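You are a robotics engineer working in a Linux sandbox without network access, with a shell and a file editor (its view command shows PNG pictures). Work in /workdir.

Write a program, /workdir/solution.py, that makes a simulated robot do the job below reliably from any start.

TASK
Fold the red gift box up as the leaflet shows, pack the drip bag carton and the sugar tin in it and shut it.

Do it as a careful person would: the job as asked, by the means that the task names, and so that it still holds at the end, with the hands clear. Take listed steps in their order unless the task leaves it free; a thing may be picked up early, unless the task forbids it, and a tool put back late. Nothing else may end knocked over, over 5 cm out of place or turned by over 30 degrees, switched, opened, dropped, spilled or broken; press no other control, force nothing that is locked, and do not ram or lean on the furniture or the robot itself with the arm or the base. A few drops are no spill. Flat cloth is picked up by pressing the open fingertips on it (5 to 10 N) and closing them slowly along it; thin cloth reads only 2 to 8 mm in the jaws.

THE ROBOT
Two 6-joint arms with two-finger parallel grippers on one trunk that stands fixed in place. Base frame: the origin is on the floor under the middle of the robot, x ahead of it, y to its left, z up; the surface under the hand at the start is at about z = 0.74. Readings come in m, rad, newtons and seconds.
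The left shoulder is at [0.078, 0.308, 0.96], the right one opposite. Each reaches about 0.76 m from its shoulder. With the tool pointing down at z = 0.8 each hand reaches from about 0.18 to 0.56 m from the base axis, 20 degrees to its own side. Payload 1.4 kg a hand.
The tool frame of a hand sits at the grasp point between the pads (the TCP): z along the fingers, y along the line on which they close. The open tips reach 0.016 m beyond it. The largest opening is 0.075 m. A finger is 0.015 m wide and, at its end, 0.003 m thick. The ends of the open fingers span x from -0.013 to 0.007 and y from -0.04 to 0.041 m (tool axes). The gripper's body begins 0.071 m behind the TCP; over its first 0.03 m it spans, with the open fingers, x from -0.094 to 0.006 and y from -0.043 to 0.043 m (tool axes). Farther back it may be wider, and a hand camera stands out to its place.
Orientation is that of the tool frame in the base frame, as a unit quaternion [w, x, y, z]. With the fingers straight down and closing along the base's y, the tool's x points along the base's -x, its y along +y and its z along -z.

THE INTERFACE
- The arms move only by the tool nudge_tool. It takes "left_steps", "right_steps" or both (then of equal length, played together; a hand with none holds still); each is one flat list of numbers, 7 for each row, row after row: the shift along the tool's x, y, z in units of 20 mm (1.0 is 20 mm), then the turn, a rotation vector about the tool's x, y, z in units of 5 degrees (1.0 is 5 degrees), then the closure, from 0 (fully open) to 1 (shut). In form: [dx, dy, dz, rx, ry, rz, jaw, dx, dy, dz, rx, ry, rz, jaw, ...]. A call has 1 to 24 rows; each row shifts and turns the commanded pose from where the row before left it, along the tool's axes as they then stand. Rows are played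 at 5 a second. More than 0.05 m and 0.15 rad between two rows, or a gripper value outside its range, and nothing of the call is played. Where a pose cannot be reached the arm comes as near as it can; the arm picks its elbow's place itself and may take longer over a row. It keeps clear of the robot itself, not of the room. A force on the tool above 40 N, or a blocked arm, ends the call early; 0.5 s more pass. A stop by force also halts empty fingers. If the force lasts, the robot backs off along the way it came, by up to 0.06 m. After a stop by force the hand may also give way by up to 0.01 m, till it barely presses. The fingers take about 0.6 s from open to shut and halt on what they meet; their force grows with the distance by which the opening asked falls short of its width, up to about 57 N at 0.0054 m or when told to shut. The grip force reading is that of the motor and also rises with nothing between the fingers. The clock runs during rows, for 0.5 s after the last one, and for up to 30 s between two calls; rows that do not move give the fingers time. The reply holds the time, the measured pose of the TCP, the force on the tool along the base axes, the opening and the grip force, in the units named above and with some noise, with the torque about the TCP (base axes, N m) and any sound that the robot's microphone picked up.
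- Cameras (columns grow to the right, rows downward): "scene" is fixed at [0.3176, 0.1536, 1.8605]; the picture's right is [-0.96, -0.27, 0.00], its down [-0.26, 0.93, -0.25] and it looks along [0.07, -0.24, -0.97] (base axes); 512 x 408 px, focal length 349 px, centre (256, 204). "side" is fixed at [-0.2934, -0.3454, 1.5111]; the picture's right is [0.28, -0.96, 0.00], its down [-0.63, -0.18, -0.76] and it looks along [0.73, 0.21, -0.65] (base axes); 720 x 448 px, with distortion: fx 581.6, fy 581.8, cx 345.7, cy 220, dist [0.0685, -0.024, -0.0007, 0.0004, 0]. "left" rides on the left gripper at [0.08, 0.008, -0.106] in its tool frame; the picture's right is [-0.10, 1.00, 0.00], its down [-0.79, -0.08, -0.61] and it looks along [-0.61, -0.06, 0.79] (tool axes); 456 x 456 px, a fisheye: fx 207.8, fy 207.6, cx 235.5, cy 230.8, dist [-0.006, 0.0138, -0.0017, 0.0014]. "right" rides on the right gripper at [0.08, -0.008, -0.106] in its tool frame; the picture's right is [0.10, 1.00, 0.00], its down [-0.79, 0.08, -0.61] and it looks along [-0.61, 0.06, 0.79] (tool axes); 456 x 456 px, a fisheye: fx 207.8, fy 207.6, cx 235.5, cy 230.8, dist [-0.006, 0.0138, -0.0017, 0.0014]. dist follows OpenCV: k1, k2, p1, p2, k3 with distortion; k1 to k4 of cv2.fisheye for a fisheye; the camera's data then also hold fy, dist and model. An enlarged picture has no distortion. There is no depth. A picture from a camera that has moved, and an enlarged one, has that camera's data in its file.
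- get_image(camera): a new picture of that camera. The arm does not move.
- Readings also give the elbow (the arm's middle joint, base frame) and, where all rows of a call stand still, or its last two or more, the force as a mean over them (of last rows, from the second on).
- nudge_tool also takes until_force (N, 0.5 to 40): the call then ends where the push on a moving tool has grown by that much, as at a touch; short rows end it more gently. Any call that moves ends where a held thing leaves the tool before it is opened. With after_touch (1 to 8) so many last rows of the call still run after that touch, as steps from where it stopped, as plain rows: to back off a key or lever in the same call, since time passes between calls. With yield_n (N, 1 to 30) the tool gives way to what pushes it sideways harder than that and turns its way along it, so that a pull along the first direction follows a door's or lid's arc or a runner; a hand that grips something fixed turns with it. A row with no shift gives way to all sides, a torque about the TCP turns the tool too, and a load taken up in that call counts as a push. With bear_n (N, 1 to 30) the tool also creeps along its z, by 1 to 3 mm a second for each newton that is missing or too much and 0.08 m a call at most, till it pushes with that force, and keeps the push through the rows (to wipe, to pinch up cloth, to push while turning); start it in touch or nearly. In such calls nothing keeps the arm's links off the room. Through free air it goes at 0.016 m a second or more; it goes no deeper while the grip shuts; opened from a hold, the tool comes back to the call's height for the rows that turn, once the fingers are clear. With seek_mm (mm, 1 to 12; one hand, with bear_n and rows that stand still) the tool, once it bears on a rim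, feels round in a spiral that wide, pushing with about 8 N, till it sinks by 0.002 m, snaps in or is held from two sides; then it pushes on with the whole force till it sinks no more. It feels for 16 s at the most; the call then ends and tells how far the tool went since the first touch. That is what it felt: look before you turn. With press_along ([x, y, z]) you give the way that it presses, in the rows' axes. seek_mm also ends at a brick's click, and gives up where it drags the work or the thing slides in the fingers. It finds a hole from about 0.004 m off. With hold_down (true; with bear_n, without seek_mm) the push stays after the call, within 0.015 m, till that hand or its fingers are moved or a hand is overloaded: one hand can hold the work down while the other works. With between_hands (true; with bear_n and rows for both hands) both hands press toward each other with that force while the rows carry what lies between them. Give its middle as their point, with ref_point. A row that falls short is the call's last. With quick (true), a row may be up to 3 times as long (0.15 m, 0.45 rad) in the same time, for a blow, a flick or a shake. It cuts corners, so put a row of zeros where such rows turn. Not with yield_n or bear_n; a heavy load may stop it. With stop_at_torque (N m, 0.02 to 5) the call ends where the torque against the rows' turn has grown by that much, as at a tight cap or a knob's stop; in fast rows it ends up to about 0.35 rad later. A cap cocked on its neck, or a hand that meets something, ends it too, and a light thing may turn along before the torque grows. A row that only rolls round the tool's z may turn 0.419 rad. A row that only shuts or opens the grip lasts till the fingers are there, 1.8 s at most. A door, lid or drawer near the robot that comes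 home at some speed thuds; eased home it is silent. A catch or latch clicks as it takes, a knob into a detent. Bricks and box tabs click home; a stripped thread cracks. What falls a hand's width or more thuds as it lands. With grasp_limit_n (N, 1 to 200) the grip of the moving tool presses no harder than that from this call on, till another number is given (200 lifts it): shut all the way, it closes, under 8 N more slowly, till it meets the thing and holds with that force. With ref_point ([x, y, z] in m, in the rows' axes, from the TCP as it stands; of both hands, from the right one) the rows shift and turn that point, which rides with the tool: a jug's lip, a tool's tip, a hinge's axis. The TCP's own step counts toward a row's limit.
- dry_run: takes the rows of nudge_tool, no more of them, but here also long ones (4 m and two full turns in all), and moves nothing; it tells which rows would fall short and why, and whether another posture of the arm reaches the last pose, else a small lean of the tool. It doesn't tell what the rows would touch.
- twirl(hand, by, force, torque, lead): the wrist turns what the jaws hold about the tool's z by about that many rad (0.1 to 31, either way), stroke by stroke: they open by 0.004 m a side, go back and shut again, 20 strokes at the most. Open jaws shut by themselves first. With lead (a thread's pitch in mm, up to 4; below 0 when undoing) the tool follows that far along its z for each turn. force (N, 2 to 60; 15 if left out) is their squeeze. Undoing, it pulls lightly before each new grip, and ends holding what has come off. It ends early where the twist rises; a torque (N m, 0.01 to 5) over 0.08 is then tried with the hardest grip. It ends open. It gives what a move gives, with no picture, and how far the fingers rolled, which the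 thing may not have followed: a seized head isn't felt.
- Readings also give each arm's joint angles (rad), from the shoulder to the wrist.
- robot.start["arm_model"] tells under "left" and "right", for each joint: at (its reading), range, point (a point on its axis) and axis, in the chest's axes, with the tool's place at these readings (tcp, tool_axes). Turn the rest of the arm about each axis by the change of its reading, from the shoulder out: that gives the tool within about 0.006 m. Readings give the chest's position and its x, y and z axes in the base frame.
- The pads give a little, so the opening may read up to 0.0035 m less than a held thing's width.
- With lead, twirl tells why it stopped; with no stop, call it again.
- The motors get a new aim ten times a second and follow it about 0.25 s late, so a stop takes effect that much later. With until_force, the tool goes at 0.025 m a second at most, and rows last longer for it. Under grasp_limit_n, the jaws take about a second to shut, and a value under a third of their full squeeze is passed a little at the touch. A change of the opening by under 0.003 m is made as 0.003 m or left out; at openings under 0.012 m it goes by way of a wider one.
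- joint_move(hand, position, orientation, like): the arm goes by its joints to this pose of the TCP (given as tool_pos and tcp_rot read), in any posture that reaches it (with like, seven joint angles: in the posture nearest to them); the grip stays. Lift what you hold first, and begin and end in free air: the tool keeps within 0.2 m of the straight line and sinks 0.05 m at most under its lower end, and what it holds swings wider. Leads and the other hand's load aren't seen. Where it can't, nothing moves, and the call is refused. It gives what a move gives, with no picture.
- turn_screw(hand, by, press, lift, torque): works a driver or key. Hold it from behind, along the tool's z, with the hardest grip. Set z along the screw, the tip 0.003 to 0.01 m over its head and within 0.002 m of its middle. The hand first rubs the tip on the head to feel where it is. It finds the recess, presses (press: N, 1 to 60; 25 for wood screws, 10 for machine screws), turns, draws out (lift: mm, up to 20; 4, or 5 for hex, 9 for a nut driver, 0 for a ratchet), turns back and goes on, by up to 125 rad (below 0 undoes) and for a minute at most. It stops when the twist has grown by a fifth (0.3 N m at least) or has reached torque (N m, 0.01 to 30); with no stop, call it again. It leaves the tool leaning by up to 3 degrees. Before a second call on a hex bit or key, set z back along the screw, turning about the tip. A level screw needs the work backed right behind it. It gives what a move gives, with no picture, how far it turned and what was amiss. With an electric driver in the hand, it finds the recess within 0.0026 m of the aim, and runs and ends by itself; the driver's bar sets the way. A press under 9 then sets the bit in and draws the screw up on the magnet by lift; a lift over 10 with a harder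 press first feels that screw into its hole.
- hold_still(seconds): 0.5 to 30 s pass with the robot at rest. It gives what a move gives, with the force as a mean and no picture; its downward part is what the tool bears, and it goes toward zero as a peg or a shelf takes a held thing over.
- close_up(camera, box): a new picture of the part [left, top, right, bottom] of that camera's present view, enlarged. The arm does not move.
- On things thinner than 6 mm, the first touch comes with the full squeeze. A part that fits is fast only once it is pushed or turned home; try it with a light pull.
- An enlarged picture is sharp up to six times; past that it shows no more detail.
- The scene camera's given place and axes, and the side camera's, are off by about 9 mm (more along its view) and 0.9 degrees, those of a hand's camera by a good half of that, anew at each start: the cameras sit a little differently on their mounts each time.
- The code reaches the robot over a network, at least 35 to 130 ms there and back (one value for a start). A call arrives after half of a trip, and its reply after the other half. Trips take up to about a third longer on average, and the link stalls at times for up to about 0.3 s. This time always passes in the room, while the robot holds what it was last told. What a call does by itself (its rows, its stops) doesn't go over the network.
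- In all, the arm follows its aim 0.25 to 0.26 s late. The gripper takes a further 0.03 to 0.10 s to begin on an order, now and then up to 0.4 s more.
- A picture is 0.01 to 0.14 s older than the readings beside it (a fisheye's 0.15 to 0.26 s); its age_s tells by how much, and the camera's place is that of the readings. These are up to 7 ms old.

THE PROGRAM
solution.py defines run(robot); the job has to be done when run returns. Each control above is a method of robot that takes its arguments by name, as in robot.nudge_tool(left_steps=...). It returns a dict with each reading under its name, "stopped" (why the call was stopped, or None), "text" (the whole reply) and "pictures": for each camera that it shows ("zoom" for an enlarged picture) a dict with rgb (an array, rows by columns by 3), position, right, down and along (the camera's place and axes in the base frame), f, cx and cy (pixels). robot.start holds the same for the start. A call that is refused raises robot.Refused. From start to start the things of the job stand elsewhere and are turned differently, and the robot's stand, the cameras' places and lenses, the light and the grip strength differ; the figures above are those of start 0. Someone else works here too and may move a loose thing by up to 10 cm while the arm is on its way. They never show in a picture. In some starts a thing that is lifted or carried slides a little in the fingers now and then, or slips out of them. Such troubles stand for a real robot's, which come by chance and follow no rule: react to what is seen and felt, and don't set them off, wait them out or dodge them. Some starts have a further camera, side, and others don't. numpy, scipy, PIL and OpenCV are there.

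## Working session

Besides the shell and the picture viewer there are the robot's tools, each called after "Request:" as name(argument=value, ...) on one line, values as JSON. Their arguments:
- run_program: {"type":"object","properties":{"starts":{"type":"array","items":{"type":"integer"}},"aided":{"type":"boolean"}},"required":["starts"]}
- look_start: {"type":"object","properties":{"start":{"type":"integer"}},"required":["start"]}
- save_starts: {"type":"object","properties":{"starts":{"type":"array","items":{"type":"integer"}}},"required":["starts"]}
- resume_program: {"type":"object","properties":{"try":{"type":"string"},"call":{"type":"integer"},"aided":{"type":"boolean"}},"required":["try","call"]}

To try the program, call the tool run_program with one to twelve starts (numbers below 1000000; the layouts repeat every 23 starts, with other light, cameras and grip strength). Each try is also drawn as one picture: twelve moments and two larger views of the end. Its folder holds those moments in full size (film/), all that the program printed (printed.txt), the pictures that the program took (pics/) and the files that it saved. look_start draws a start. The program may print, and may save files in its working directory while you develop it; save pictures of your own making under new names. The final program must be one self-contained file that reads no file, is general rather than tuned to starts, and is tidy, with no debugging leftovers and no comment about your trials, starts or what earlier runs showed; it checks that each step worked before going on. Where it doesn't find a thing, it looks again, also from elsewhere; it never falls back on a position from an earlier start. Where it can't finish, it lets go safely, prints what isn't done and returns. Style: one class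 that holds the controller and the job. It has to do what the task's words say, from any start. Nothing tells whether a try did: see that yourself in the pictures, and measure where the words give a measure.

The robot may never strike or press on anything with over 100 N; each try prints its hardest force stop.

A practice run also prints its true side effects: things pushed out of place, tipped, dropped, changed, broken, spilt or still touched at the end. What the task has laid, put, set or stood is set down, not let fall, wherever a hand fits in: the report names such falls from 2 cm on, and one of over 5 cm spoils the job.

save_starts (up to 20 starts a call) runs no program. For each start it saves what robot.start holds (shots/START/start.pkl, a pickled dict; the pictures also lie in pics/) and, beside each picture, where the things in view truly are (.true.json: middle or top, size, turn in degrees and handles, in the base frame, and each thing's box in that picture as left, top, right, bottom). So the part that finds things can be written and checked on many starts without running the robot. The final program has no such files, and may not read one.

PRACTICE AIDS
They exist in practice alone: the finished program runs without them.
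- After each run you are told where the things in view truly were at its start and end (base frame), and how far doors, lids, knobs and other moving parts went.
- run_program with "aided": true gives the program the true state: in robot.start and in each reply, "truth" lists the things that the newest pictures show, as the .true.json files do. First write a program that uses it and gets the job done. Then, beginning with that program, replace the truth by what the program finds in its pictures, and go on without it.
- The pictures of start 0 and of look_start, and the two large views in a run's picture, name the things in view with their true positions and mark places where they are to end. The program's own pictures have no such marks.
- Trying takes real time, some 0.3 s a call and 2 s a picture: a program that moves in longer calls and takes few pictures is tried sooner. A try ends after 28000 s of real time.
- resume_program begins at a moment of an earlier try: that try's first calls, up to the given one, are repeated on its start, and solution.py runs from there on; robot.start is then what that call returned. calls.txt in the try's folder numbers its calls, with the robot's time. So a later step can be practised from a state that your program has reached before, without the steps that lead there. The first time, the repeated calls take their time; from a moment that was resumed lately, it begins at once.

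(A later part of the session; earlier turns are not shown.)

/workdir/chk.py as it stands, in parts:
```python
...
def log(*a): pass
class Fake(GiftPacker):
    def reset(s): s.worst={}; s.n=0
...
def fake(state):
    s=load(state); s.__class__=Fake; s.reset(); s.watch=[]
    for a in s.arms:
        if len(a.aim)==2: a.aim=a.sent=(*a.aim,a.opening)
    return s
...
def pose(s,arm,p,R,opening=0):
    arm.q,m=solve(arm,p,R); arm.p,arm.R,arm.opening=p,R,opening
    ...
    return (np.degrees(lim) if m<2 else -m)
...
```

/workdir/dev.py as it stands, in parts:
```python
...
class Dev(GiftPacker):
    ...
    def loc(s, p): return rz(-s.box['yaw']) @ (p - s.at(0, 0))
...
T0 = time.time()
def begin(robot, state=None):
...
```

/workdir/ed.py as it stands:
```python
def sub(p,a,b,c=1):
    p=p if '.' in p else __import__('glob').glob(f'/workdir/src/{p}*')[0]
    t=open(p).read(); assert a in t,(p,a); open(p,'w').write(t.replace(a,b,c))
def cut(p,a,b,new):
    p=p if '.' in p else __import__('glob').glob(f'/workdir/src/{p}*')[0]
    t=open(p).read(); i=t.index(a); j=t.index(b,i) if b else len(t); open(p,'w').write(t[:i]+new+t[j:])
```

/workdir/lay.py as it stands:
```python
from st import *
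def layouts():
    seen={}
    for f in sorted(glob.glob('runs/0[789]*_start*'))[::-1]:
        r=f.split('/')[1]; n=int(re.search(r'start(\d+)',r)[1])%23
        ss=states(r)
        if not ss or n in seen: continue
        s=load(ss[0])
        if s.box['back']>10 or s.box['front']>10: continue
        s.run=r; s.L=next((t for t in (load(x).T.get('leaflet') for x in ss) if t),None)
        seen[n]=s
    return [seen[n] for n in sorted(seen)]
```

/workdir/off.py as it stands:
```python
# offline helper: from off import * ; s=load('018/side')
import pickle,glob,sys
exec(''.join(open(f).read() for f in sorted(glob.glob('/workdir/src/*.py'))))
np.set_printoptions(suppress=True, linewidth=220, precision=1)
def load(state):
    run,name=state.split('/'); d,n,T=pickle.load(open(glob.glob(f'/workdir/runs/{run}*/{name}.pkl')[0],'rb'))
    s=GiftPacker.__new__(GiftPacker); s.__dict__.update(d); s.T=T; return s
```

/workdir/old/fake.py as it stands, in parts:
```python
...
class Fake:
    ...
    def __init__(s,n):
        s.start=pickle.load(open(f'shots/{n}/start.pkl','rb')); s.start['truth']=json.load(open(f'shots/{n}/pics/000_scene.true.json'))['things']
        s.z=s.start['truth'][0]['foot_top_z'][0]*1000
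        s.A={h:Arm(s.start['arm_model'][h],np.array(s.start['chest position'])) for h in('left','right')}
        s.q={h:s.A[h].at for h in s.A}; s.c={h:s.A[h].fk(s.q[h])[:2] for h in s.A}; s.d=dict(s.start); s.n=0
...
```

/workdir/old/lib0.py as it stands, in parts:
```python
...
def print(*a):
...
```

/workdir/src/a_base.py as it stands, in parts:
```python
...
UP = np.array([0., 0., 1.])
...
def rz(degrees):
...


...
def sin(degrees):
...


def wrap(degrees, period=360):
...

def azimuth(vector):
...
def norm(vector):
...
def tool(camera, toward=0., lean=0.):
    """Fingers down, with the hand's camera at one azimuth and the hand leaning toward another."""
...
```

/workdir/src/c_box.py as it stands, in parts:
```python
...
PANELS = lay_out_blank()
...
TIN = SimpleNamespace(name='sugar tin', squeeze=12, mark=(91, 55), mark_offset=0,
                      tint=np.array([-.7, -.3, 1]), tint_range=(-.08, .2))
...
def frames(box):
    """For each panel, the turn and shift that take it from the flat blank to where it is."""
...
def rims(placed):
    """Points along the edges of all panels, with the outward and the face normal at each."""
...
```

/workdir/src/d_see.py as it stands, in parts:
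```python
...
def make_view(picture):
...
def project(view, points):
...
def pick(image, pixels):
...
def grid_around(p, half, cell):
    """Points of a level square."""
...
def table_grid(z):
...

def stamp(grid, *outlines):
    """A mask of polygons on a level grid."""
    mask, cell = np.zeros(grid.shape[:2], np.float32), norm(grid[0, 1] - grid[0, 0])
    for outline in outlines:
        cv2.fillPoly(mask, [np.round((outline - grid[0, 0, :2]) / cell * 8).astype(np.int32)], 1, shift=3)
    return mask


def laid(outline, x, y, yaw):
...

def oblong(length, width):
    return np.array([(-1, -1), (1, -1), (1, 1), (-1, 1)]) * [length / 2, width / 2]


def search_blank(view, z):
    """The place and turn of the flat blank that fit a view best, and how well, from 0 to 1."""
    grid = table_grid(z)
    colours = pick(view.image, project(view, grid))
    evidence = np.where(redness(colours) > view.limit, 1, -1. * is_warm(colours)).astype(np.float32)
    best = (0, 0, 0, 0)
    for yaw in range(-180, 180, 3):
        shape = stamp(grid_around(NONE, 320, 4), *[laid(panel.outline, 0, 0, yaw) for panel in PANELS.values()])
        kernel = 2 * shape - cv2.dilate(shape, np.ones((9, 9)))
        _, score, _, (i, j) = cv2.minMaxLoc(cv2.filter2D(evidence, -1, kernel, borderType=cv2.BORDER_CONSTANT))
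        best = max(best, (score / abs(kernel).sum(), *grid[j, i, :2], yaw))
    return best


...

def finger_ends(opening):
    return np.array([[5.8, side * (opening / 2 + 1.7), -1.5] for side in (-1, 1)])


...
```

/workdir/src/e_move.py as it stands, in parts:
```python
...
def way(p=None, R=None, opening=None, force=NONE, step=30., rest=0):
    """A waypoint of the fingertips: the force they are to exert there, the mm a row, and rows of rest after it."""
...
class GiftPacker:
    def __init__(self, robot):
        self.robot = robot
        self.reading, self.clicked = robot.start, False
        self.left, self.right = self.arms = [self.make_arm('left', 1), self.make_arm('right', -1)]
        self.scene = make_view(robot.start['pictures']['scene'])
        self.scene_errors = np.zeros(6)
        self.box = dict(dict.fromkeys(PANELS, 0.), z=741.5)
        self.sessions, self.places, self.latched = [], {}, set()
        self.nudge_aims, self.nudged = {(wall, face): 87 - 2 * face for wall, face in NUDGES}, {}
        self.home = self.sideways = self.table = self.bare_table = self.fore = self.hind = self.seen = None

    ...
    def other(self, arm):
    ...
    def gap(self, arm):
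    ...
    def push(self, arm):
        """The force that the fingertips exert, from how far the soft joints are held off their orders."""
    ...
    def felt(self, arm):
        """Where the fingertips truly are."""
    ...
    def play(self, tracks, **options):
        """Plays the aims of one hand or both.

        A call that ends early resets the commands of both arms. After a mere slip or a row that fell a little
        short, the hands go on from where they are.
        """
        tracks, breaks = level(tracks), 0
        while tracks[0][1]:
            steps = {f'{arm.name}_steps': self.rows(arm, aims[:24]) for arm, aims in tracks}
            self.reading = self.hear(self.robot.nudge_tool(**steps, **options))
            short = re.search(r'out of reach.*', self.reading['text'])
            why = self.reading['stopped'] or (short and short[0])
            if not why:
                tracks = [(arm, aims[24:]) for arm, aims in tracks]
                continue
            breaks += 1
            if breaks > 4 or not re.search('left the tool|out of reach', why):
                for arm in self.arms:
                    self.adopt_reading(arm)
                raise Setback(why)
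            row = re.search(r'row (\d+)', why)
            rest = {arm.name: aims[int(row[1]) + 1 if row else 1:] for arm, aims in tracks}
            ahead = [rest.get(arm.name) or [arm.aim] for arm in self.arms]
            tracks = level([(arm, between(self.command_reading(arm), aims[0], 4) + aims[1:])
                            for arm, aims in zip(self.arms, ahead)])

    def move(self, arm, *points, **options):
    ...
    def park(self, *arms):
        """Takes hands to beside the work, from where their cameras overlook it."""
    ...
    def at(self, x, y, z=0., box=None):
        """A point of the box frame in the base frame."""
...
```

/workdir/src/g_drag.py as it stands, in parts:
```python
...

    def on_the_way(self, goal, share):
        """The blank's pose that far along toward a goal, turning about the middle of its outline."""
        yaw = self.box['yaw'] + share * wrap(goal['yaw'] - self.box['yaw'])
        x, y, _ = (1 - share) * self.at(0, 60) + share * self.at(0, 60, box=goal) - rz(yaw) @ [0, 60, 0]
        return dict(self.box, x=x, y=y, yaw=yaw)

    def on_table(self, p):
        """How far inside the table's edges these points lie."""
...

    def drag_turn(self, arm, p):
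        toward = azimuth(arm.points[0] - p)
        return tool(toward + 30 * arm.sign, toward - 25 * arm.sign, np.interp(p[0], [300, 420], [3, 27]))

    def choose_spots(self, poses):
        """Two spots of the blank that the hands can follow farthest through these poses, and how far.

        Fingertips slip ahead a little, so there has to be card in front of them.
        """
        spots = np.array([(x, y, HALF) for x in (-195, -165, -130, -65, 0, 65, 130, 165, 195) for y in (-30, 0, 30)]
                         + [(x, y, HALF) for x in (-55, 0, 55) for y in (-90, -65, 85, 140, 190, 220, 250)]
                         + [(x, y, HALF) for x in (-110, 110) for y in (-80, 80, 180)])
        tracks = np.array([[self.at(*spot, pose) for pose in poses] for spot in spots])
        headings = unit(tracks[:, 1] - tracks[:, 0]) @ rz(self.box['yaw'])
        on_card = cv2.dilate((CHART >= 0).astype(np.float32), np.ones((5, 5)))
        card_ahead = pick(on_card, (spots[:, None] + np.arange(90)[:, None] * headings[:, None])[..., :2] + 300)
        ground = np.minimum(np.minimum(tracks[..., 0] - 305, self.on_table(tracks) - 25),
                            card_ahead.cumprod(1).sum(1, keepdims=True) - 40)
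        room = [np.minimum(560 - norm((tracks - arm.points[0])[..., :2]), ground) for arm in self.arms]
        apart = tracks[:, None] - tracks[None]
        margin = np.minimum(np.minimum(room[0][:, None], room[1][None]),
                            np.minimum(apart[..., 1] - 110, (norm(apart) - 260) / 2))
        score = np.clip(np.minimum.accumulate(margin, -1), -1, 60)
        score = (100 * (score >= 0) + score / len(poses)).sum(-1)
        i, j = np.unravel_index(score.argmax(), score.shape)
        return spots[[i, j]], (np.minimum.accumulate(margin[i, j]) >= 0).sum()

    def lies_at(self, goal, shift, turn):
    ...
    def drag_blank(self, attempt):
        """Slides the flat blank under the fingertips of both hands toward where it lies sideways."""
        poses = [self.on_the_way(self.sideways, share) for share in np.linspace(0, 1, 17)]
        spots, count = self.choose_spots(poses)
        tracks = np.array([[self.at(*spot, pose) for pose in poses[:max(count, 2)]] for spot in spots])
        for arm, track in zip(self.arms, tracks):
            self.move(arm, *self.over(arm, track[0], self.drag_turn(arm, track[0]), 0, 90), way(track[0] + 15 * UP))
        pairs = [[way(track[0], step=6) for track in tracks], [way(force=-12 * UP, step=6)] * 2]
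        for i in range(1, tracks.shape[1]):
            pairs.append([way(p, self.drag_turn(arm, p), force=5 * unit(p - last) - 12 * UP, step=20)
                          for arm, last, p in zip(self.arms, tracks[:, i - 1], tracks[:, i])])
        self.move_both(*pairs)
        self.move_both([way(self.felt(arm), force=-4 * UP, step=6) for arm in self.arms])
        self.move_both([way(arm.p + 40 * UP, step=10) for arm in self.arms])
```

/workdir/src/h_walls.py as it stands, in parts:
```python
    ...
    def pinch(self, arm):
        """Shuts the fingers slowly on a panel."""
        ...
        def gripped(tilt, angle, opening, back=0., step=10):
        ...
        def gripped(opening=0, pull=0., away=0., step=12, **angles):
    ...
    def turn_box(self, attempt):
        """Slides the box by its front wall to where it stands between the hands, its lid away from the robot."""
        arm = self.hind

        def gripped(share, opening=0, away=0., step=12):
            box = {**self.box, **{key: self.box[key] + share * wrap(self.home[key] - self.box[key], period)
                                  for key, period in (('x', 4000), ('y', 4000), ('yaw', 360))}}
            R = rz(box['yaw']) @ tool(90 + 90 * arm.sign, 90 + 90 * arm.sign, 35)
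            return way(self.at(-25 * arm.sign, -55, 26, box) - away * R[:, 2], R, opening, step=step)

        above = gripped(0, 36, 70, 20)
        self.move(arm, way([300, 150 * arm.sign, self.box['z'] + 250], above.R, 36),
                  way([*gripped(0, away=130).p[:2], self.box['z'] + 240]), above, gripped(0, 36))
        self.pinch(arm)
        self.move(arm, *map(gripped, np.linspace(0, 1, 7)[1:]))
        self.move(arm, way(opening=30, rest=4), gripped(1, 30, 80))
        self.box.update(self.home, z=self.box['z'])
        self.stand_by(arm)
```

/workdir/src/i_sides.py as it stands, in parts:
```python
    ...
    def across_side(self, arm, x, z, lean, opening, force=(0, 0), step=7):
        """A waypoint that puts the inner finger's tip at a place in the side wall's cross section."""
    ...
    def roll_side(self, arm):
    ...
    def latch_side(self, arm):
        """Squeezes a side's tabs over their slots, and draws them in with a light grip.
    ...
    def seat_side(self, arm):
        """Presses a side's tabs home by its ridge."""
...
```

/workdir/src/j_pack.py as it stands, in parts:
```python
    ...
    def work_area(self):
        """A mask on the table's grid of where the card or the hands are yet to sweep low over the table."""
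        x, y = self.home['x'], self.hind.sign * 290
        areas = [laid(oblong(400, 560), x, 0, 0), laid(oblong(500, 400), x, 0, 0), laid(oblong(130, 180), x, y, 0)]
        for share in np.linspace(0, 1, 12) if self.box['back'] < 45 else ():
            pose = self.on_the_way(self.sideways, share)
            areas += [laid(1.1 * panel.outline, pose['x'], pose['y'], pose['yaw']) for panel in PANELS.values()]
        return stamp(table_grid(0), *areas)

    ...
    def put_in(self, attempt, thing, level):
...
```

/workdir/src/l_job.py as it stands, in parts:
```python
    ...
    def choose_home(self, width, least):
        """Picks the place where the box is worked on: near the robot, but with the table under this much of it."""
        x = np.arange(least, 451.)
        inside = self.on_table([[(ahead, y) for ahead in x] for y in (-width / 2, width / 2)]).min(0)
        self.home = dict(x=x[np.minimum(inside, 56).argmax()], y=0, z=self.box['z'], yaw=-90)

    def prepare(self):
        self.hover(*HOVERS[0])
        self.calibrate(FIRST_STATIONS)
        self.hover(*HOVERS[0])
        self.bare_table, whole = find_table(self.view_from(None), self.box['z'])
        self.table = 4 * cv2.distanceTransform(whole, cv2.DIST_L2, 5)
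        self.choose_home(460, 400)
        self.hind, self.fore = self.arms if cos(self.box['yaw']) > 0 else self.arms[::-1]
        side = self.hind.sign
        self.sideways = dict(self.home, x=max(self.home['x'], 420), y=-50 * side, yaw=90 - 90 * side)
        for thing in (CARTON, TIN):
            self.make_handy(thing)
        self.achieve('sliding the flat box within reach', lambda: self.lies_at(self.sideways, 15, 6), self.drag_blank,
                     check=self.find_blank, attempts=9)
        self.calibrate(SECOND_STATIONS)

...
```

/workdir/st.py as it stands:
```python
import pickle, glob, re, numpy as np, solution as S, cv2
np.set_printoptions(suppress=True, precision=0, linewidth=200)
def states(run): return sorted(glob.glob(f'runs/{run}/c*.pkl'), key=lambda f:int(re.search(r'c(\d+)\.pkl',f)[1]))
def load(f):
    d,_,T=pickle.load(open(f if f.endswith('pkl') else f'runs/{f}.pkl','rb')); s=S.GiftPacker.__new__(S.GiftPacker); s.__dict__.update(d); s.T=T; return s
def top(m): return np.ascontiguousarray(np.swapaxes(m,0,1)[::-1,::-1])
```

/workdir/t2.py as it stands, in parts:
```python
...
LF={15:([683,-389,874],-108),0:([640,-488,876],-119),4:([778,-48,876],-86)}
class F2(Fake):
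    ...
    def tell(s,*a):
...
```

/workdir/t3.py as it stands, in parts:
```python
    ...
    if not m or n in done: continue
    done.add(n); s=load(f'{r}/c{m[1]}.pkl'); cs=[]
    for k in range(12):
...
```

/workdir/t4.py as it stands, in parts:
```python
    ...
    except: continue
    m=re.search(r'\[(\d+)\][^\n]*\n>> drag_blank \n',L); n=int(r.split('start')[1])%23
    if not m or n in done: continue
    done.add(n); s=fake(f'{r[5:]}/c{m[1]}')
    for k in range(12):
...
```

```bash
cd /workdir && cat > lf.py <<'E'
from st import *
import sys
for r in sys.argv[1:]:
    L=open(f'runs/{r}/log.txt').read(); last=None; print(r)
    for f in states(r):
        s=load(f); t=s.T.get('leaflet'); n=re.search(r'c(\d+)\.pkl',f)[1]
        m=re.search(r'\[%s\][^\n]*\n>> (\w+)'%n,L)
        if t:
            c=np.array(t['centre'])*1000; R=S.rz(t['yaw']); sz=np.array(t['size'])*1000
            foot=np.array([(c+R@[x,-sz[1]/2,0])[:2] for x in (-sz[0]/2,sz[0]/2)]); tin=s.places.get('sugar tin',([0,0],0))
            if last is None or abs(foot-last).max()>2: print('  before',n,m and m[1],c[:2],round(t['yaw']),foot.ravel(),'box',[round(s.box[k]) for k in ('x','y','yaw')], tin[0][:2], round(tin[1])); last=foot
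E
python lf.py 097_start140 092_start94 071_start48 097_start130 094_start130; cat chk.py; cat t.py
```

```text
097_start140
  before 57 put_aside [ 722. -255.] -73 [ 568.  -82.  691. -484.] box [311, -1, -73] [0, 0] 0
  before 112 drag_blank [ 736. -254.] -77 [ 595.  -71.  689. -480.] box [379, -32, -15] [ 522. -358.] 129
  before 122 drag_blank [ 741. -254.] -78 [ 603.  -69.  690. -479.] box [388, -39, -10] [ 522. -358.] 129
  before 541 fold_wing [ 755. -253.] -81 [ 627.  -61.  693. -476.] box [410, 11, -89] [406.  15.] 93
092_start94
  before 58 put_aside [ 722. -255.] -73 [ 568.  -82.  691. -484.] box [312, -1, -73] [0, 0] 0
  before 112 drag_blank [ 745. -250.] -79 [ 610.  -62.  690. -475.] box [392, -31, -16] [ 540. -358.] 129
  before 503 put_in [ 755. -289.] -76 [ 611. -109.  712. -516.] box [412, 3, -88] [ 540. -358.] 129
071_start48
  before 57 put_aside [ 722. -255.] -73 [ 568.  -82.  691. -484.] box [313, 0, -73] [0, 0] 0
  before 105 drag_blank [ 744. -249.] -79 [ 609.  -61.  689. -474.] box [388, -35, -14] [ 492. -358.] 129
  before 532 fold_wing [ 752. -248.] -81 [ 624.  -56.  690. -471.] box [408, 1, -88] [406.  -1.] 93
097_start130
  before 62 put_aside [ 668. -386.] -107 [ 637. -157.  514. -559.] box [309, -67, -125] [ 400. -398.] 156
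094_start130
  before 62 put_aside [ 668. -386.] -107 [ 637. -157.  514. -559.] box [309, -67, -125] [ 400. -398.] 156
  before 102 put_aside [ 670. -386.] -108 [ 643. -156.  513. -556.] box [309, -67, -125] [ 520. -356.] 156
  before 162 drag_blank [ 674. -386.] -108 [ 647. -156.  517. -556.] box [309, -67, -125] [ 526. -352.] 156
  before 427 set_walls [ 677. -388.] -108 [ 650. -158.  520. -558.] box [407, -7, -91] [ 526. -352.] 156
  before 683 put_aside [ 680. -389.] -108 [ 653. -159.  523. -559.] box [415, -10, -90] [ 524. -376.] 156
  before 723 put_in [ 683. -389.] -108 [ 656. -159.  526. -559.] box [415, -10, -90] [ 524. -390.] 156
from off import *
import body
from scipy.spatial import cKDTree
def log(*a): pass
class Fake(GiftPacker):
    def reset(s): s.worst={}; s.n=0
    def wait(s,t): pass
    def shot(s,*a): pass
    clicked=False; latched=set(); nudged={}; nudge_aims={k:87-2*k[1] for k in NUDGES}
    def play(s,*a,**k): s.clicked=True
    def joints(s,arm): return arm.order-arm.lag-levers(arm,arm.q)@arm.force/STIFFNESS
    def felt(s,arm): return arm.p
    def gap(s,arm): return max(arm.opening,2.2)
    def pts(s,arm):
        q=arm.q-arm.errors[:6]; p,R=true_pose(arm,q,arm.errors); p0,_,P,A=chain(arm,arm.q); P=P+p-p0
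        X,N=body.hand_pts(round(arm.opening/10)*10,arm.sign); X=[(X-TIP)@R.T+p]; N=[N]
        for n,v in body.arm_parts(P/1000,A).items():
            a,b=v[:10],v[10:]; c=np.vstack([a+(b-a)*t for t in np.linspace(0,1,12)]); X.append(c); N.append([n]*len(c))
        return np.vstack(X),np.concatenate(N)
    def note(s,k,v,info=''):
        if v<s.worst.get(k,(1e9,))[0]: s.worst[k]=(round(v),info)
    def order(s,arm):
        r=super().order(arm); p,R=true_pose(arm,arm.q-arm.errors[:6],arm.errors); s.n+=1
        at=(rz(-s.box['yaw'])@(arm.p-s.at(0,0))).round().astype(int).tolist(); w=arm.name[0]
        m=np.degrees(norm(rotvec(R@arm.R.T)))+norm(p-arm.p)
        if m>2: s.note(w+' IK',-m,f'{at} q{arm.q.round(1).tolist()}')
        if norm(arm.p-getattr(arm,'last',0))<8: return r
        arm.last=arm.p; X,N=me=s.pts(arm)
        d,n=body.plate_dist(X,N)
        if d<25: s.note(w+' plate',d,f'{n}{at}')
        d,a,b=body.pair_dist(me,s.pts(s.other(arm)))
        if d<25: s.note(w+' hands',d,f'{a}/{b}{at}')
        z=np.where(np.char.startswith(N,'f0'),99,X[:,2]-s.box['z']); i=z.argmin()
        if z[i]<8: s.note(w+' table',z[i],f'{N[i]}{at}')
        for name,(Rp,t) in frames(s.box).items():
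            if name not in s.watch: continue
            Y=(X-t)@Rp; near=np.nonzero(abs(Y[:,2])<4)[0]
            if len(near):
                dd=[-cv2.pointPolygonTest(PANELS[name].outline,tuple(Y[i,:2]),True) for i in near]; i=int(np.argmin(dd))
                if dd[i]<2: s.note(f'{w} hits {name}',dd[i],f'{N[near[i]]}{at}')
        return r
    def tell(s,*a):
        if s.worst: print(a[0],'|','; '.join(f'{k} {v[0]} {v[1]}' for k,v in s.worst.items()))
        s.reset()
def fake(state):
    s=load(state); s.__class__=Fake; s.reset(); s.watch=[]
    for a in s.arms:
        if len(a.aim)==2: a.aim=a.sent=(*a.aim,a.opening)
    return s
LID=['lid','tuck','left wing','right wing']
def panel_pts(box,names):
    out={}
    for n in names:
        o=PANELS[n].outline; x,y=np.meshgrid(np.arange(o[:,0].min(),o[:,0].max(),4),np.arange(o[:,1].min(),o[:,1].max(),4))
        g=np.array([[a,b,0] for a,b in zip(x.ravel(),y.ravel()) if cv2.pointPolygonTest(o,(float(a),float(b)),False)>=0]+list(RIMS[n][0])); R,t=frames(box)[n]; out[n]=g@R.T+t
    return cKDTree(np.vstack(list(out.values())))
def pose(s,arm,p,R,opening=0):
    arm.q,m=solve(arm,p,R); arm.p,arm.R,arm.opening=p,R,opening
    lim=np.minimum(arm.q-arm.errors[:6]-arm.low,arm.high-arm.q+arm.errors[:6])[[0,3,4,5]].min()
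    return (np.degrees(lim) if m<2 else -m)
def gaps(s,arm,tree,skip=0):
    X,N=me=s.pts(arm); far=norm(X-arm.p)>skip
    return round(tree.query(X[far])[0].min()), round((X[norm(X-arm.p)>25,2]-s.box['z']).min()), round(body.pair_dist(me,s.pts(s.other(arm)))[0]), round(body.plate_dist(X,N)[0])
from chk import *
import sys
for hx,sg in ((400,1),(425,-1)):
    s=fake('094_start130/c226'); print('====',hx,sg)
    s.hind,s.fore=s.arms[::sg]; s.home=dict(x=hx,y=0,yaw=-90); s.box.update(x=max(hx,420),y=-50*sg,yaw=90-90*sg)
    def do(f,*a,watch=[]):
        s.watch=watch; f(0,*a); s.park(*sorted(s.arms,key=lambda a:norm(a.force))); s.tell(f.__name__)
    do(s.slant_lid); do(s.raise_front); do(s.push_front_over); do(s.draw_back_up); do(s.push_back_over); do(s.turn_box)
    for a in s.arms: do(s.fold_ears,a,watch=LID)
    for w in (78,94): s.box.update(front=w,back=w); do(s.set_walls,watch=LID+['right front ear','right back ear'])
    for a in s.arms[::-1]: do(s.slant_side,a,watch=LID); do(s.fold_side,a,watch=LID)
    for a in s.arms: do(s.fold_wing,a)
    do(s.fold_tuck); do(s.shut_lid)
```

```bash
cd /workdir && ./S 092 94 'put_in' 'fold_wing'; ./S 097 140 'put_in' 'fold_wing'; cat off.py | head -20; cat > t5.py <<'E'
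from t2 import *
import t2
for r in ('097_start140','092_start94'):
    L=open(f'runs/{r}/log.txt').read()
    for m in list(re.finditer(r'\[(\d+)\][^\n]*\n>> put_in',L))[1:]:
        s=fake(f'{r}/c{m[1]}'); s.__class__=F2; t2.LF.clear(); t2.LF[2]=([741,-254,874],-78)
        s.spot=lambda *a:True; s.carry=lambda arm,th,*p:(s.move(arm,*p),print('   ',arm.p.round(),round(azimuth(arm.R[:,0])),round(np.degrees(np.arccos(-arm.R[2,2]))),arm.q.round(1)))
        print(r,m[1],s.places['sugar tin']); s.put_in(0,TIN,18); s.park(*s.arms); s.tell('put_in')
E
python t5.py
```

```text
>> put_in|[503] dbox [-1 -1 0 -1 0] RW=27
>> put_in| spot FAILED sugar tin right|[523]
>> put_in 1|[551]
>> fold_wing|
>> put_in|[513] dbox [ 0 -2 0 0 0]
>> put_in|[541]
>> fold_wing|
# offline helper: from off import * ; s=load('018/side')
import pickle,glob,sys
exec(''.join(open(f).read() for f in sorted(glob.glob('/workdir/src/*.py'))))
np.set_printoptions(suppress=True, linewidth=220, precision=1)
def load(state):
    run,name=state.split('/'); d,n,T=pickle.load(open(glob.glob(f'/workdir/runs/{run}*/{name}.pkl')[0],'rb'))
    s=GiftPacker.__new__(GiftPacker); s.__dict__.update(d); s.T=T; return s
097_start140 513 (array([ 522., -358.,  765.]), 129)
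    [ 522. -358.  766.] 129 5 [-0.2  1.   1.1  0.9  1.6  0.7]
    [410.  11. 831.] -89 5 [ 0.8  0.9  1.   1.2  1.5 -0.8]
    [412.  11. 785.] -89 5 [ 0.8  1.   1.1  1.   1.5 -0.8]
092_start94 503 (array([ 540. , -358. ,  757.6]), 129)
    [ 540. -358.  759.] 129 5 [-0.2  1.1  1.   1.   1.6  0.7]
    [412.   3. 824.] -88 5 [ 0.8  0.9  1.1  1.1  1.5 -0.8]
    [414.   3. 778.] -88 5 [ 0.8  1.   1.1  1.   1.5 -0.8]
put_in | r bbox2 3 j5[362, 115, 19][ 662. -358.  949.]
092_start94 523 (array([ 558. , -448. ,  757.6]), 129)
    [ 558. -448.  759.] 129 10 [-0.3  1.2  0.7  1.1  1.7  0.6]
    [412.   3. 824.] -88 10 [ 0.7  0.8  1.2  1.   1.4 -0.9]
    [414.   3. 778.] -88 10 [ 0.7  0.9  1.3  0.9  1.4 -0.9]
put_in | r bbox2 14 j5[455, 133, 52][ 671. -454.  992.]
```

```bash
cd /workdir && python - <<'E'
from st import *
rows=[]
for r in ('092_start94','097_start140'):
    ims=[]
    for f in sorted(glob.glob(f'runs/{r}/look*.pkl'))[:18]:
        views,guess,truth,goal,seen=pickle.load(open(f,'rb')); 
        v=views[0]; v.image=cv2.imdecode(v.image,1); g=S.grid_around([520,-90,742],170,2)
        im=top(S.pick(v.image,S.project(v,g))); cv2.putText(im,goal.replace('the ','')[:22],(2,165),0,.4,(0,0,255),1)
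        for x,y in ((605,-66),): cv2.circle(im,(int((80-y)/2),int((690-x)/2)),2,(0,0,255),-1)
        ims.append(im)
    ims+=[0*ims[0]]*(18-len(ims)); rows+=[np.hstack(ims[:9]),np.hstack(ims[9:])]
cv2.imwrite('v.png',np.vstack(rows)[...,::-1])
E
```

```text
(no output)
```

View /workdir/v.png

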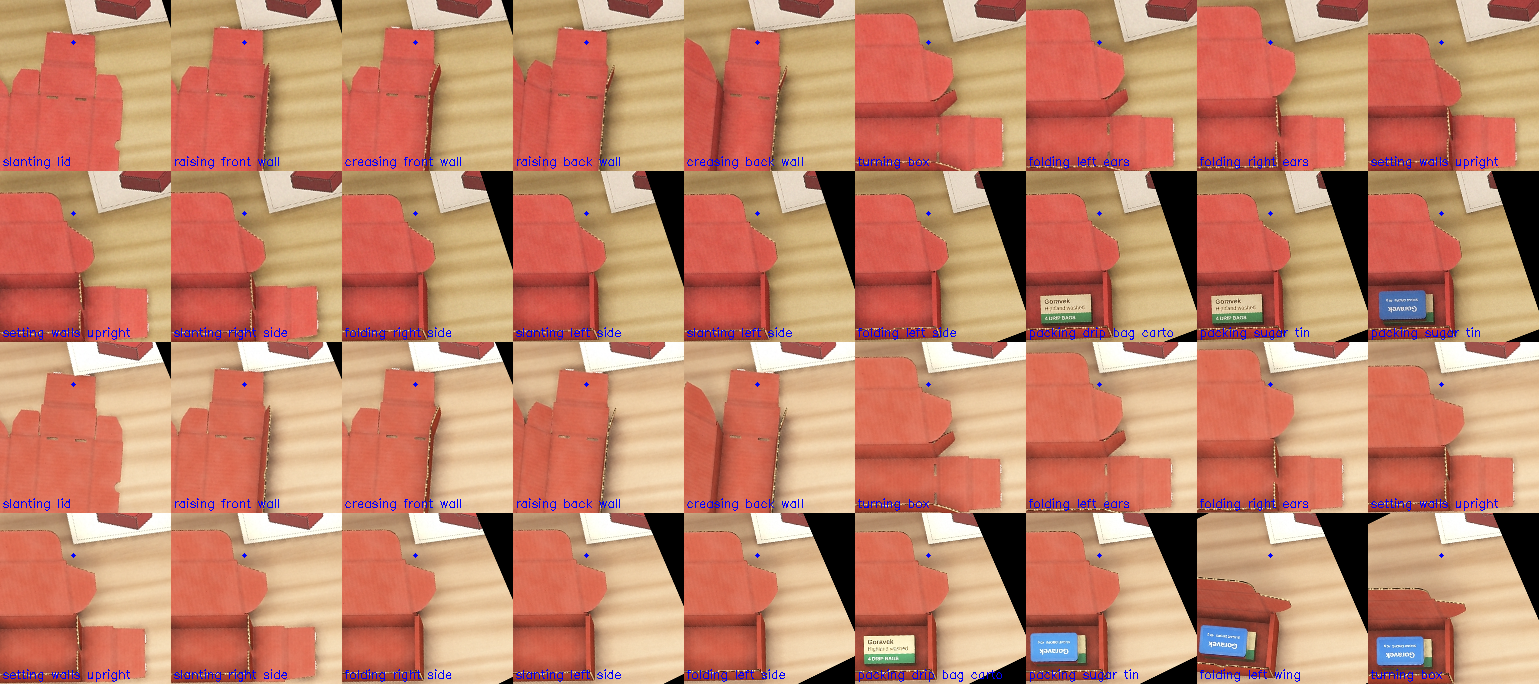

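```bash
cd /workdir && cp -r src old/src_100 && python - <<'E'
from ed import *
cut('g_',"    def on_the_way","    def drag_turn",'''    def sidestep(self, poses, shares, most):
        """Moves poses of the box sideways by these shares of the least shift that keeps the card off obstacles."""
        def cost(shift):
            return look_up(self.obstacles, points + np.outer(shares, [0, shift, 0])[:, None]).sum() + abs(shift) / 10

        points = np.array([rims(frames(pose))[0] for pose in poses])
        shift = min(range(-most, most + 1, 10), key=cost)
        return [dict(pose, y=pose['y'] + share * shift) for pose, share in zip(poses, shares)]

    def route(self, goal, pivot=60):
        """Poses that lead the box to a goal, turning about a point on its Y axis."""
        shares, poses = np.linspace(0, 1, 17), []
        for share in shares:
            yaw = self.box['yaw'] + share * wrap(goal['yaw'] - self.box['yaw'])
            x, y, _ = (1 - share) * self.at(0, pivot) + share * self.at(0, pivot, box=goal) - rz(yaw) @ [0, pivot, 0]
            poses.append(dict(self.box, x=x, y=y, yaw=yaw))
        return self.sidestep(poses, sin(180 * shares), 120)

''')
sub('g_',"self.on_table(tracks)","look_up(self.table, tracks)")
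sub('g_',"[self.on_the_way(self.sideways, share) for share in np.linspace(0, 1, 17)]","self.route(self.sideways)")
sub('d_',"def stamp(grid",'''def look_up(chart, points):
    """The values of a chart on the table's grid at these points."""
    return pick(chart, (np.array(points)[..., :2] - table_grid(0)[0, 0, :2]) / 4)


def stamp(grid''')
sub('d_',"def oblong(",'''def laid_blank(pose, scale=1):
    return [laid(scale * panel.outline, pose['x'], pose['y'], pose['yaw']) for panel in PANELS.values()]


def oblong(''')
sub('d_',"*[laid(panel.outline, 0, 0, yaw) for panel in PANELS.values()])","*laid_blank(dict(x=0, y=0, yaw=yaw)))")
sub('d_',"def finger_ends(",'''def find_obstacles(covered, box):
    """A mask, with some room around them, of the large things that cover the table beyond the hands."""
    grid = table_grid(0)
    mask = covered & (grid[..., 0] > 480) & (cv2.dilate(stamp(grid, *laid_blank(box)), np.ones((7, 7))) == 0)
    mask = cv2.morphologyEx(binary_fill_holes(mask).astype(np.float32), cv2.MORPH_OPEN, np.ones((5, 5)))
    _, patches, figures, _ = cv2.connectedComponentsWithStats(mask.astype(np.uint8))
    return cv2.dilate(mask * (figures[patches, cv2.CC_STAT_AREA] > 800), np.ones((9, 9)))


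def finger_ends(''')
sub('d_',"binary_fill_holes(mask)","mask")
cut('j_',"        for share in np.linspace(0, 1, 12) if","        return stamp(table_grid(0), *areas)",'''        for pose in self.route(self.sideways) if self.box['back'] < 45 else ():
            areas += laid_blank(pose, 1.1)
''')
cut('h_',"        def gripped(share, opening=0","        self.box.update(self.home, z",'''        def gripped(box, opening=0, away=0., step=12):
            R = rz(box['yaw']) @ tool(90 + 90 * arm.sign, 90 + 90 * arm.sign, 35)
            return way(self.at(-25 * arm.sign, -55, 26, box) - away * R[:, 2], R, opening, step=step)

        first, *poses = self.route(self.home, 0)
        above = gripped(first, 36, 70, 20)
        self.move(arm, way([300, 150 * arm.sign, self.box['z'] + 250], above.R, 36),
                  way([*gripped(first, away=130).p[:2], self.box['z'] + 240]), above, gripped(first, 36))
        self.pinch(arm)
        self.move(arm, *map(gripped, poses))
        self.move(arm, way(opening=30, rest=4), gripped(poses[-1], 30, 80))
''')
sub('l_',"self.on_table([[","look_up(self.table, [[")
sub('l_',"        self.choose_home(460, 400)\n","        self.obstacles = find_obstacles(whole > self.bare_table, self.box)\n        self.choose_home(460, 400)\n")
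sub('l_',"        self.sideways = dict(self.home, x=max(self.home['x'], 420), y=-50 * side, yaw=90 - 90 * side)\n","        sideways = dict(self.box, x=max(self.home['x'], 420), y=-50 * side, yaw=90 - 90 * side)\n        self.sideways, = self.sidestep([sideways], [1], 60)\n")
sub('e_',"        self.home = self.sideways = self.table = self.bare_table = self.fore = self.hind = self.seen = None","        self.table = self.bare_table = self.obstacles = None\n        self.home = self.sideways = self.fore = self.hind = self.seen = None")
E
grep -n "on_table\|on_the_way" src/*.py; ./mk - < main.tmp; cat > t6.py <<'E'
from lay import *
ims=[]
for n,s in enumerate(layouts()):
    st=pickle.load(open(f'shots/{n}/start.pkl','rb')); v=S.make_view(st['pictures']['scene']); g=S.table_grid(741)
    im=S.pick(v.image,S.project(v,g)).clip(0,255).astype(np.uint8)
    def outline(m,c):
        cv2.drawContours(im,cv2.findContours((m>0).astype(np.uint8),cv2.RETR_LIST,cv2.CHAIN_APPROX_NONE)[0],-1,c,1)
    s.obstacles=S.find_obstacles((s.table>0)>s.bare_table,s.box); outline(s.obstacles,(0,0,255))
    y0=s.sideways['y']; s.sideways,=s.sidestep([{**s.box,**s.sideways}],[1],60); R=s.route(s.sideways)
    outline(S.stamp(g,*[o for p in R for o in S.laid_blank(p)]),(255,0,255))
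    ob=s.obstacles; s.obstacles=0*ob; R0=s.route(s.sideways); s.box=dict(s.sideways,front=90,back=90,lid=-35); T0=s.route(s.home,0); s.obstacles=ob; T=s.route(s.home,0)
    print(n,int(ob.sum()),s.sideways['y']-y0,round(R[8]['y']-R0[8]['y']),round(T[8]['y']-T0[8]['y']),end=' | ')
    im=top(im); cv2.putText(im,str(n),(5,20),0,.7,(255,255,0),2); ims.append(im[:200,60:])
ims.append(0*ims[0])
cv2.imwrite('v.png',np.vstack([np.hstack(ims[i:i+6]) for i in range(0,24,6)])[...,::-1])
E
python t6.py
```

```text
0 4018 0 0 0 | 1 7379 0 0 0 | 2 8857 60 80 100 | 3 7801 0 0 0 | 4 9194 0 0 0 | 5 3786 0 0 0 | 6 5861 0 0 0 | 7 7099 0 0 0 | 8 6472 0 0 0 | 9 5823 0 0 0 | 10 7374 0 0 0 | 11 4987 0 0 0 | 12 4228 0 0 0 | 13 5081 0 0 0 | 14 4607 0 0 0 | 15 4191 0 0 0 | 16 4970 0 0 0 | 17 6293 0 0 0 | 18 6286 40 10 10 | 19 5525 0 0 0 | 20 8693 0 0 0 | 21 8325 0 0 0 | 22 5685 0 0 0 | 
```

View /workdir/v.png

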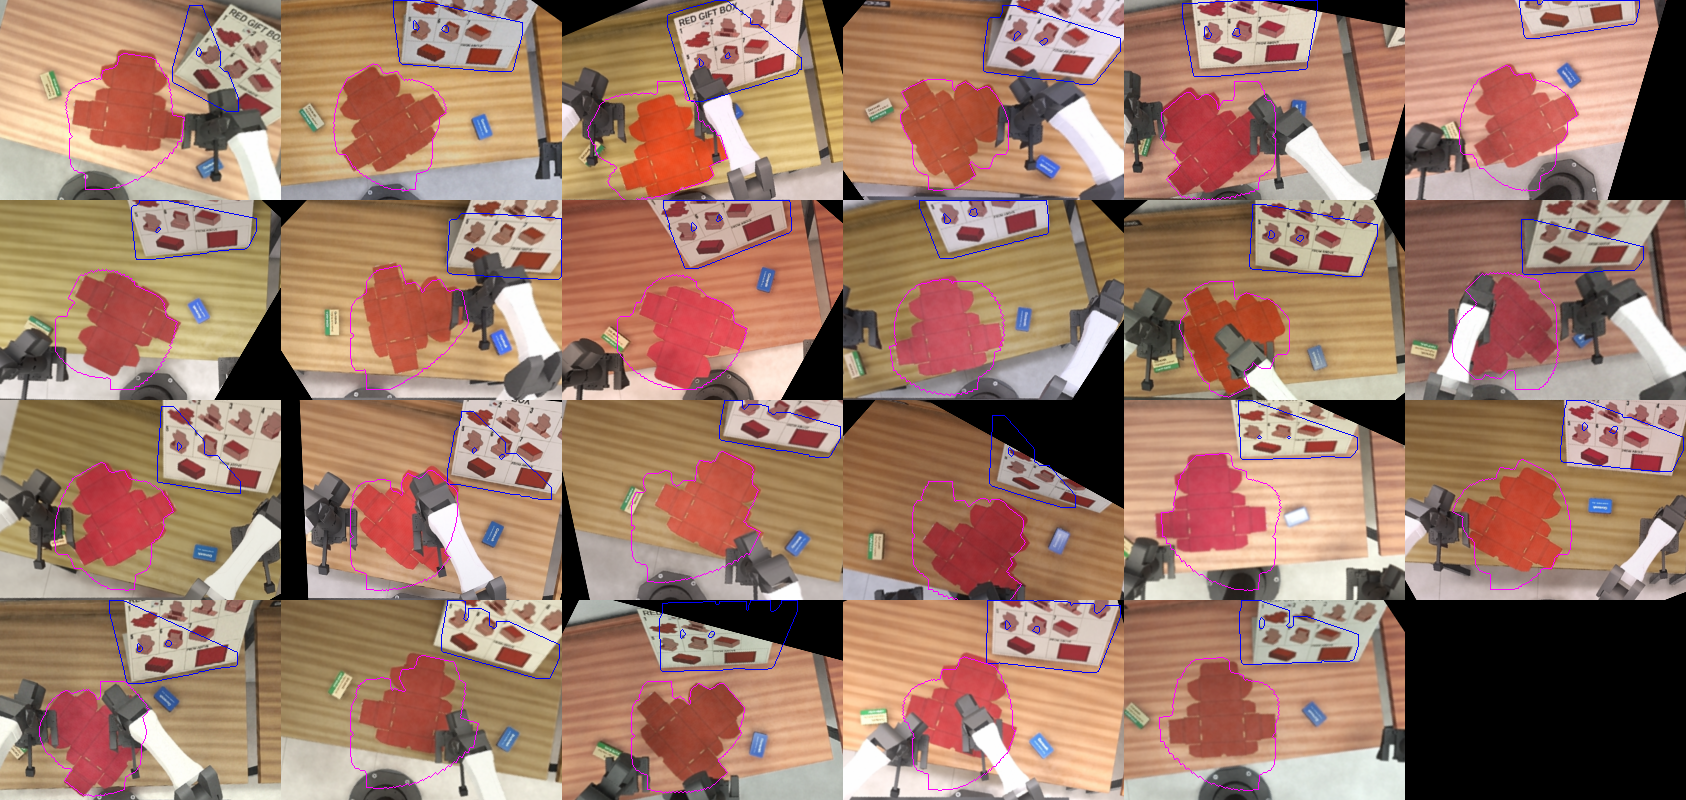

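```bash
cd /workdir && python - <<'E'
import re
s=open('chk.py').read()
s=s.replace("s.reset(); s.watch=[]\n","s.reset(); s.watch=[]\n    if not hasattr(s,'obstacles'): s.obstacles=np.zeros(s.table.shape,np.float32)\n")
open('chk.py','w').write(s)
s=open('dev.py').read()
s=s.replace("    for a in s.arms:\n        if len(a.aim) == 2","    if not hasattr(s, 'obstacles'): s.obstacles = np.zeros(s.table.shape, np.float32)\n    for a in s.arms:\n        if len(a.aim) == 2")
open('dev.py','w').write(s)
E
cat > t7.py <<'E'
from chk import *
for st in ('097_start140/c57',):
    s=fake(st); s.obstacles=find_obstacles((s.table>0)>s.bare_table,s.box); s.sideways,=s.sidestep([{**s.box,**s.sideways}],[1],60)
    for k in range(12):
        if s.lies_at(s.sideways,15,6): break
        poses=s.route(s.sideways); sp,c=s.choose_spots(poses); s.drag_blank(0); s.park(*s.arms)
        s.box=poses[int(round((max(c,2)-1)*.8))]; print(c,[round(s.box[k]) for k in ('x','y','yaw')])
    s.tell('drag')
    def do(f,*a,watch=[]):
        s.watch=watch; f(0,*a); s.park(*sorted(s.arms,key=lambda a:norm(a.force))); s.tell(f.__name__)
    b0=dict(s.box)
    for sg,y in ((1,-50),(1,20),(-1,110)):
        print('==',sg,y); s.hind,s.fore=s.arms[::sg]; s.box=dict(b0,x=420,y=y,yaw=90-90*sg)
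        do(s.slant_lid); do(s.raise_front); do(s.push_front_over); do(s.draw_back_up); do(s.push_back_over); do(s.turn_box)
E
python t7.py; cat smoke.py; cat main6.tmp
```

```text
16 [388, 56, -18]
17 [414, 18, -3]
== 1 -50
raise_front | r table 7 f1-1[-20, -75, 34]
push_back_over | l hands 21 f0-1/f0+1[0, 7, 24]
turn_box | l plate 16 cam[-65, -55, 83]
== 1 20
raise_front | r table 7 f1-1[-20, -75, 34]
push_back_over | l hands 21 f0-1/f0+1[0, 7, 24]; l IK -4 [0, 301, 120] q[-0.4, 1.0, 1.2, 1.5, 0.7, -0.7]
turn_box | l plate 16 cam[-65, -55, 83]
== -1 110
raise_front | l table 7 f1+1[20, -75, 34]
draw_back_up | r IK -23 [0, 27, 179] q[0.9, 1.1, 0.4, 1.5, 2.1, 1.1]; r hands 4 j5/fore[0, 27, 179]
push_back_over | r hands 21 f0+1/f0-1[0, 7, 24]
turn_box | r IK -20 [92, -55, 205] q[1.2, 1.1, 0.4, 1.5, 2.2, 1.4]; r plate 16 cam[65, -55, 83]
import pickle, importlib, sys, numpy as np
import solution as S
st = pickle.load(open('shots/0/start.pkl','rb'))
class R:
    start = st
    class Refused(Exception): pass
    def joint_move(s, **k): return dict(st, stopped=None, text='')
    def nudge_tool(s, **k): return dict(st, stopped=None, text='')
    def hold_still(s, **k): return dict(st, stopped=None, text='')
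g = S.GiftPacker(R()); g.hover(*S.HOVERS[0]); print('ok', g.clicked, g.nudge_aims)
g.box.update(x=410,y=0,yaw=-90,front=82,back=92, z=741)
g.home=dict(g.box)
g.set_walls(0); print(g.nudged); g.box.update(front=84, back=83); g.set_walls(1); print(g.nudged, g.nudge_aims)
try: g.fold_side(0, g.right)
except S.Setback as e: print('setback', e)
def main(robot):
    s=begin(robot,'097_start156/c558'); arm=s.left
    s.roll_side(arm)
    home=s.right.p.copy(); R=s.right.R.copy()
    for name,dz,f in (('4N',0,4),('lifted',12,0),('12N',0,12)):
        n=[]
        for i in range(22):
            try:
                if i==0 or n and n[-1][0]==i-1: s.move(s.right,way(home+dz*UP,R,force=-f*UP,step=10))
                k=0; s.move(arm, s.across_side(arm, 66, 11, 0, 31, (0, -3), 4), way(rest=2))
                k=1; before=s.felt(s.right); s.move(arm, *[s.across_side(arm, x, 11, lean, gap, step=4) for x, lean, gap in ((74, 0, 22), (82, 0, 14), (90, -3, 0))], way(rest=5), grasp_limit_n=200)
            except Setback as e:
                n.append((i,k,str(e)[11:28]))
                if len(n)==1: log((s.felt(s.right)-before).round(), s.reading['right_wrist_force'], s.reading['left_wrist_force'],s.reading['text'][:0]); s.shot()
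        s.tell(name,n)
```

```bash
cd /workdir && grep -h -B3 -A2 STOPPED runs/097_start1{38,59}/log.txt | cut -c1-260; grep -h STOPPED runs/100_start156/log.txt | cut -c1-250 | head -3; for r in 097_start138 097_start159 094_start131 092_start95; do n=$(grep STOPPED runs/$r/log.txt | head -1 | awk '{print $2}'); echo "== $r $n"; grep -E "^ *($((n-3))|$((n-2))|$((n-1))|$n)\b" runs/$r/calls.txt | cut -c1-200; done
```

```text
[402]  dbox [ 1 -1  0 -1  0] LI=10 LT=3
>> fold_side 
[411]   dwell  LFE=90 LI=31 LO=90 LT=99
   STOPPED 415 stopped in row 2 (right hand): the force on the tool passed its limit at 40 N (the readings are from after the stop); the commanded pose is now the measured one
[428]  dbox [ 0 -1  0  0  0] LI=52 LO=52 LT=59
>> fold_side 1
--
[427]  dbox [ 0 -1  0  0  0] LI=8 LT=3
>> fold_side 
[436]   dwell  LI=36 LO=88 LT=99
   STOPPED 440 stopped in row 2 (right hand): the force on the tool passed its limit at 40 N (the readings are from after the stop); the commanded pose is now the measured one
[453]   LI=52 LO=51 LT=58
>> fold_side 1
   STOPPED 458 stopped in row 20 (left hand): the held thing left the tool; the commanded pose is now the measured one
[462]   dwell dbox [7 8 0 2 0] LBE=95 LFE=95 LI=83 LO=79 LT=41
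[464]   dwell  LBE=89 LFE=89 LI=91 LO=81 LT=37
   STOPPED 660 stopped in row 2 (right hand): the force on the tool passed its limit at 40 N (the readings are from after the stop); the commanded pose is now the measured one
   STOPPED 671 stopped in row 2 (right hand): the force on the tool passed its limit at 40 N (the readings are from after the stop); the commanded pose is now the measured one
   STOPPED 681 stopped in row 2 (right hand): the force on the tool passed its limit at 40 N (the readings are from after the stop); the commanded pose is now the measured one
== 097_start138 415
412 1075.2 s nudge_tool
413 1076.7 s nudge_tool
414 1078.7 s nudge_tool
415 1079.5 s nudge_tool
== 097_start159 440
437 1133.7 s nudge_tool
438 1135.2 s nudge_tool
439 1137.7 s nudge_tool
440 1138.5 s nudge_tool
== 094_start131 463
460 1179.7 s nudge_tool
461 1181.1 s nudge_tool
462 1183.6 s nudge_tool
463 1184.4 s nudge_tool
== 092_start95 96
93 153.9 s nudge_tool
94 157.9 s nudge_tool
95 159.2 s nudge_tool
96 162.3 s nudge_tool
```

```bash
cd /workdir && python - <<'E'
from ed import *
sub('e_','''        A call that ends early resets the commands of both arms. After a mere slip or a row that fell a little
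        short, the hands go on from where they are.''','''        A call that ends early resets the commands of both arms. After a mere slip, a row that fell a little
        short or a single jolt on the resting hand, the hands go on from where they are.''')
sub('e_',"""            if breaks > 4 or not re.search('left the tool|out of reach', why):""","""            jolt = len(tracks) == 1 and f'{self.other(tracks[0][0]).name} hand' in why
            if breaks > 4 or not (jolt or re.search('left the tool|out of reach', why)):""")
sub('g_',"def sidestep(self, poses, shares, most):","def sidestep(self, poses, shares, shifts):")
sub('g_',"min(range(-most, most + 1, 10), key=cost)","min(shifts, key=cost)")
sub('g_',"sin(180 * shares), 120)","sin(180 * shares), range(-120, 121, 10))")
sub('l_',"[1], 60)","[1], side * np.arange(0, 61, 10))")
E
cat > main6.tmp <<'E'
def main(robot):
    s=begin(robot,'097_start156/c558'); arm=s.left
    s.roll_side(arm); n=[]
    s.move(s.right,way(force=-12*UP,step=10))
    for i in range(20):
        try:
            k=0; s.move(arm, s.across_side(arm, 66, 11, 0, 31, (0, -3), 4), way(rest=2))
            k=1; m=s.robot.n; s.move(arm, *[s.across_side(arm, x, 11, lean, gap, step=4) for x, lean, gap in ((74, 0, 22), (82, 0, 14), (90, -3, 0))], way(rest=5), grasp_limit_n=200)
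            if s.robot.n>m+1: s.tell('after',s.gap(arm),s.push(s.right),s.loc(s.felt(s.right)),s.loc(s.felt(arm))); n.append(i)
        except Setback as e:
            log(i,k,str(e)[11:28])
        if len(n)>1: break
    s.latch_side(arm); s.seat_side(arm); s.park(*s.arms); s.tell('end')
E
./mk - < main6.tmp && python smoke.py | tail -1
```

```text
ok False {('back', 1): 85, ('back', -1): 89, ('front', 1): 85, ('front', -1): 89}Traceback (most recent call last):
  File "/workdir/smoke.py", line 13, in <module>
    g.set_walls(0); print(g.nudged); g.box.update(front=84, back=83); g.set_walls(1); print(g.nudged, g.nudge_aims)
    ~~~~~~~~~~~^^^
  File "/workdir/solution.py", line 1314, in set_walls
    arm = max(self.arms, key=self.elbow_room)
  File "/workdir/solution.py", line 1310, in elbow_room
    return (self.bare_table * stamp(table_grid(0), oblong(300, 200) + self.beside(arm, 330, 270, 0)[:2])).sum()
            ~~~~~~~~~~~~~~~~^~~~~~~~~~~~~~~~~~~~~~~~~~~~~~~~~~~~~~~~~~~~~~~~~~~~~~~~~~~~~~~~~~~~~~~~~~~~
TypeError: unsupported operand type(s) for *: 'NoneType' and 'float'
```

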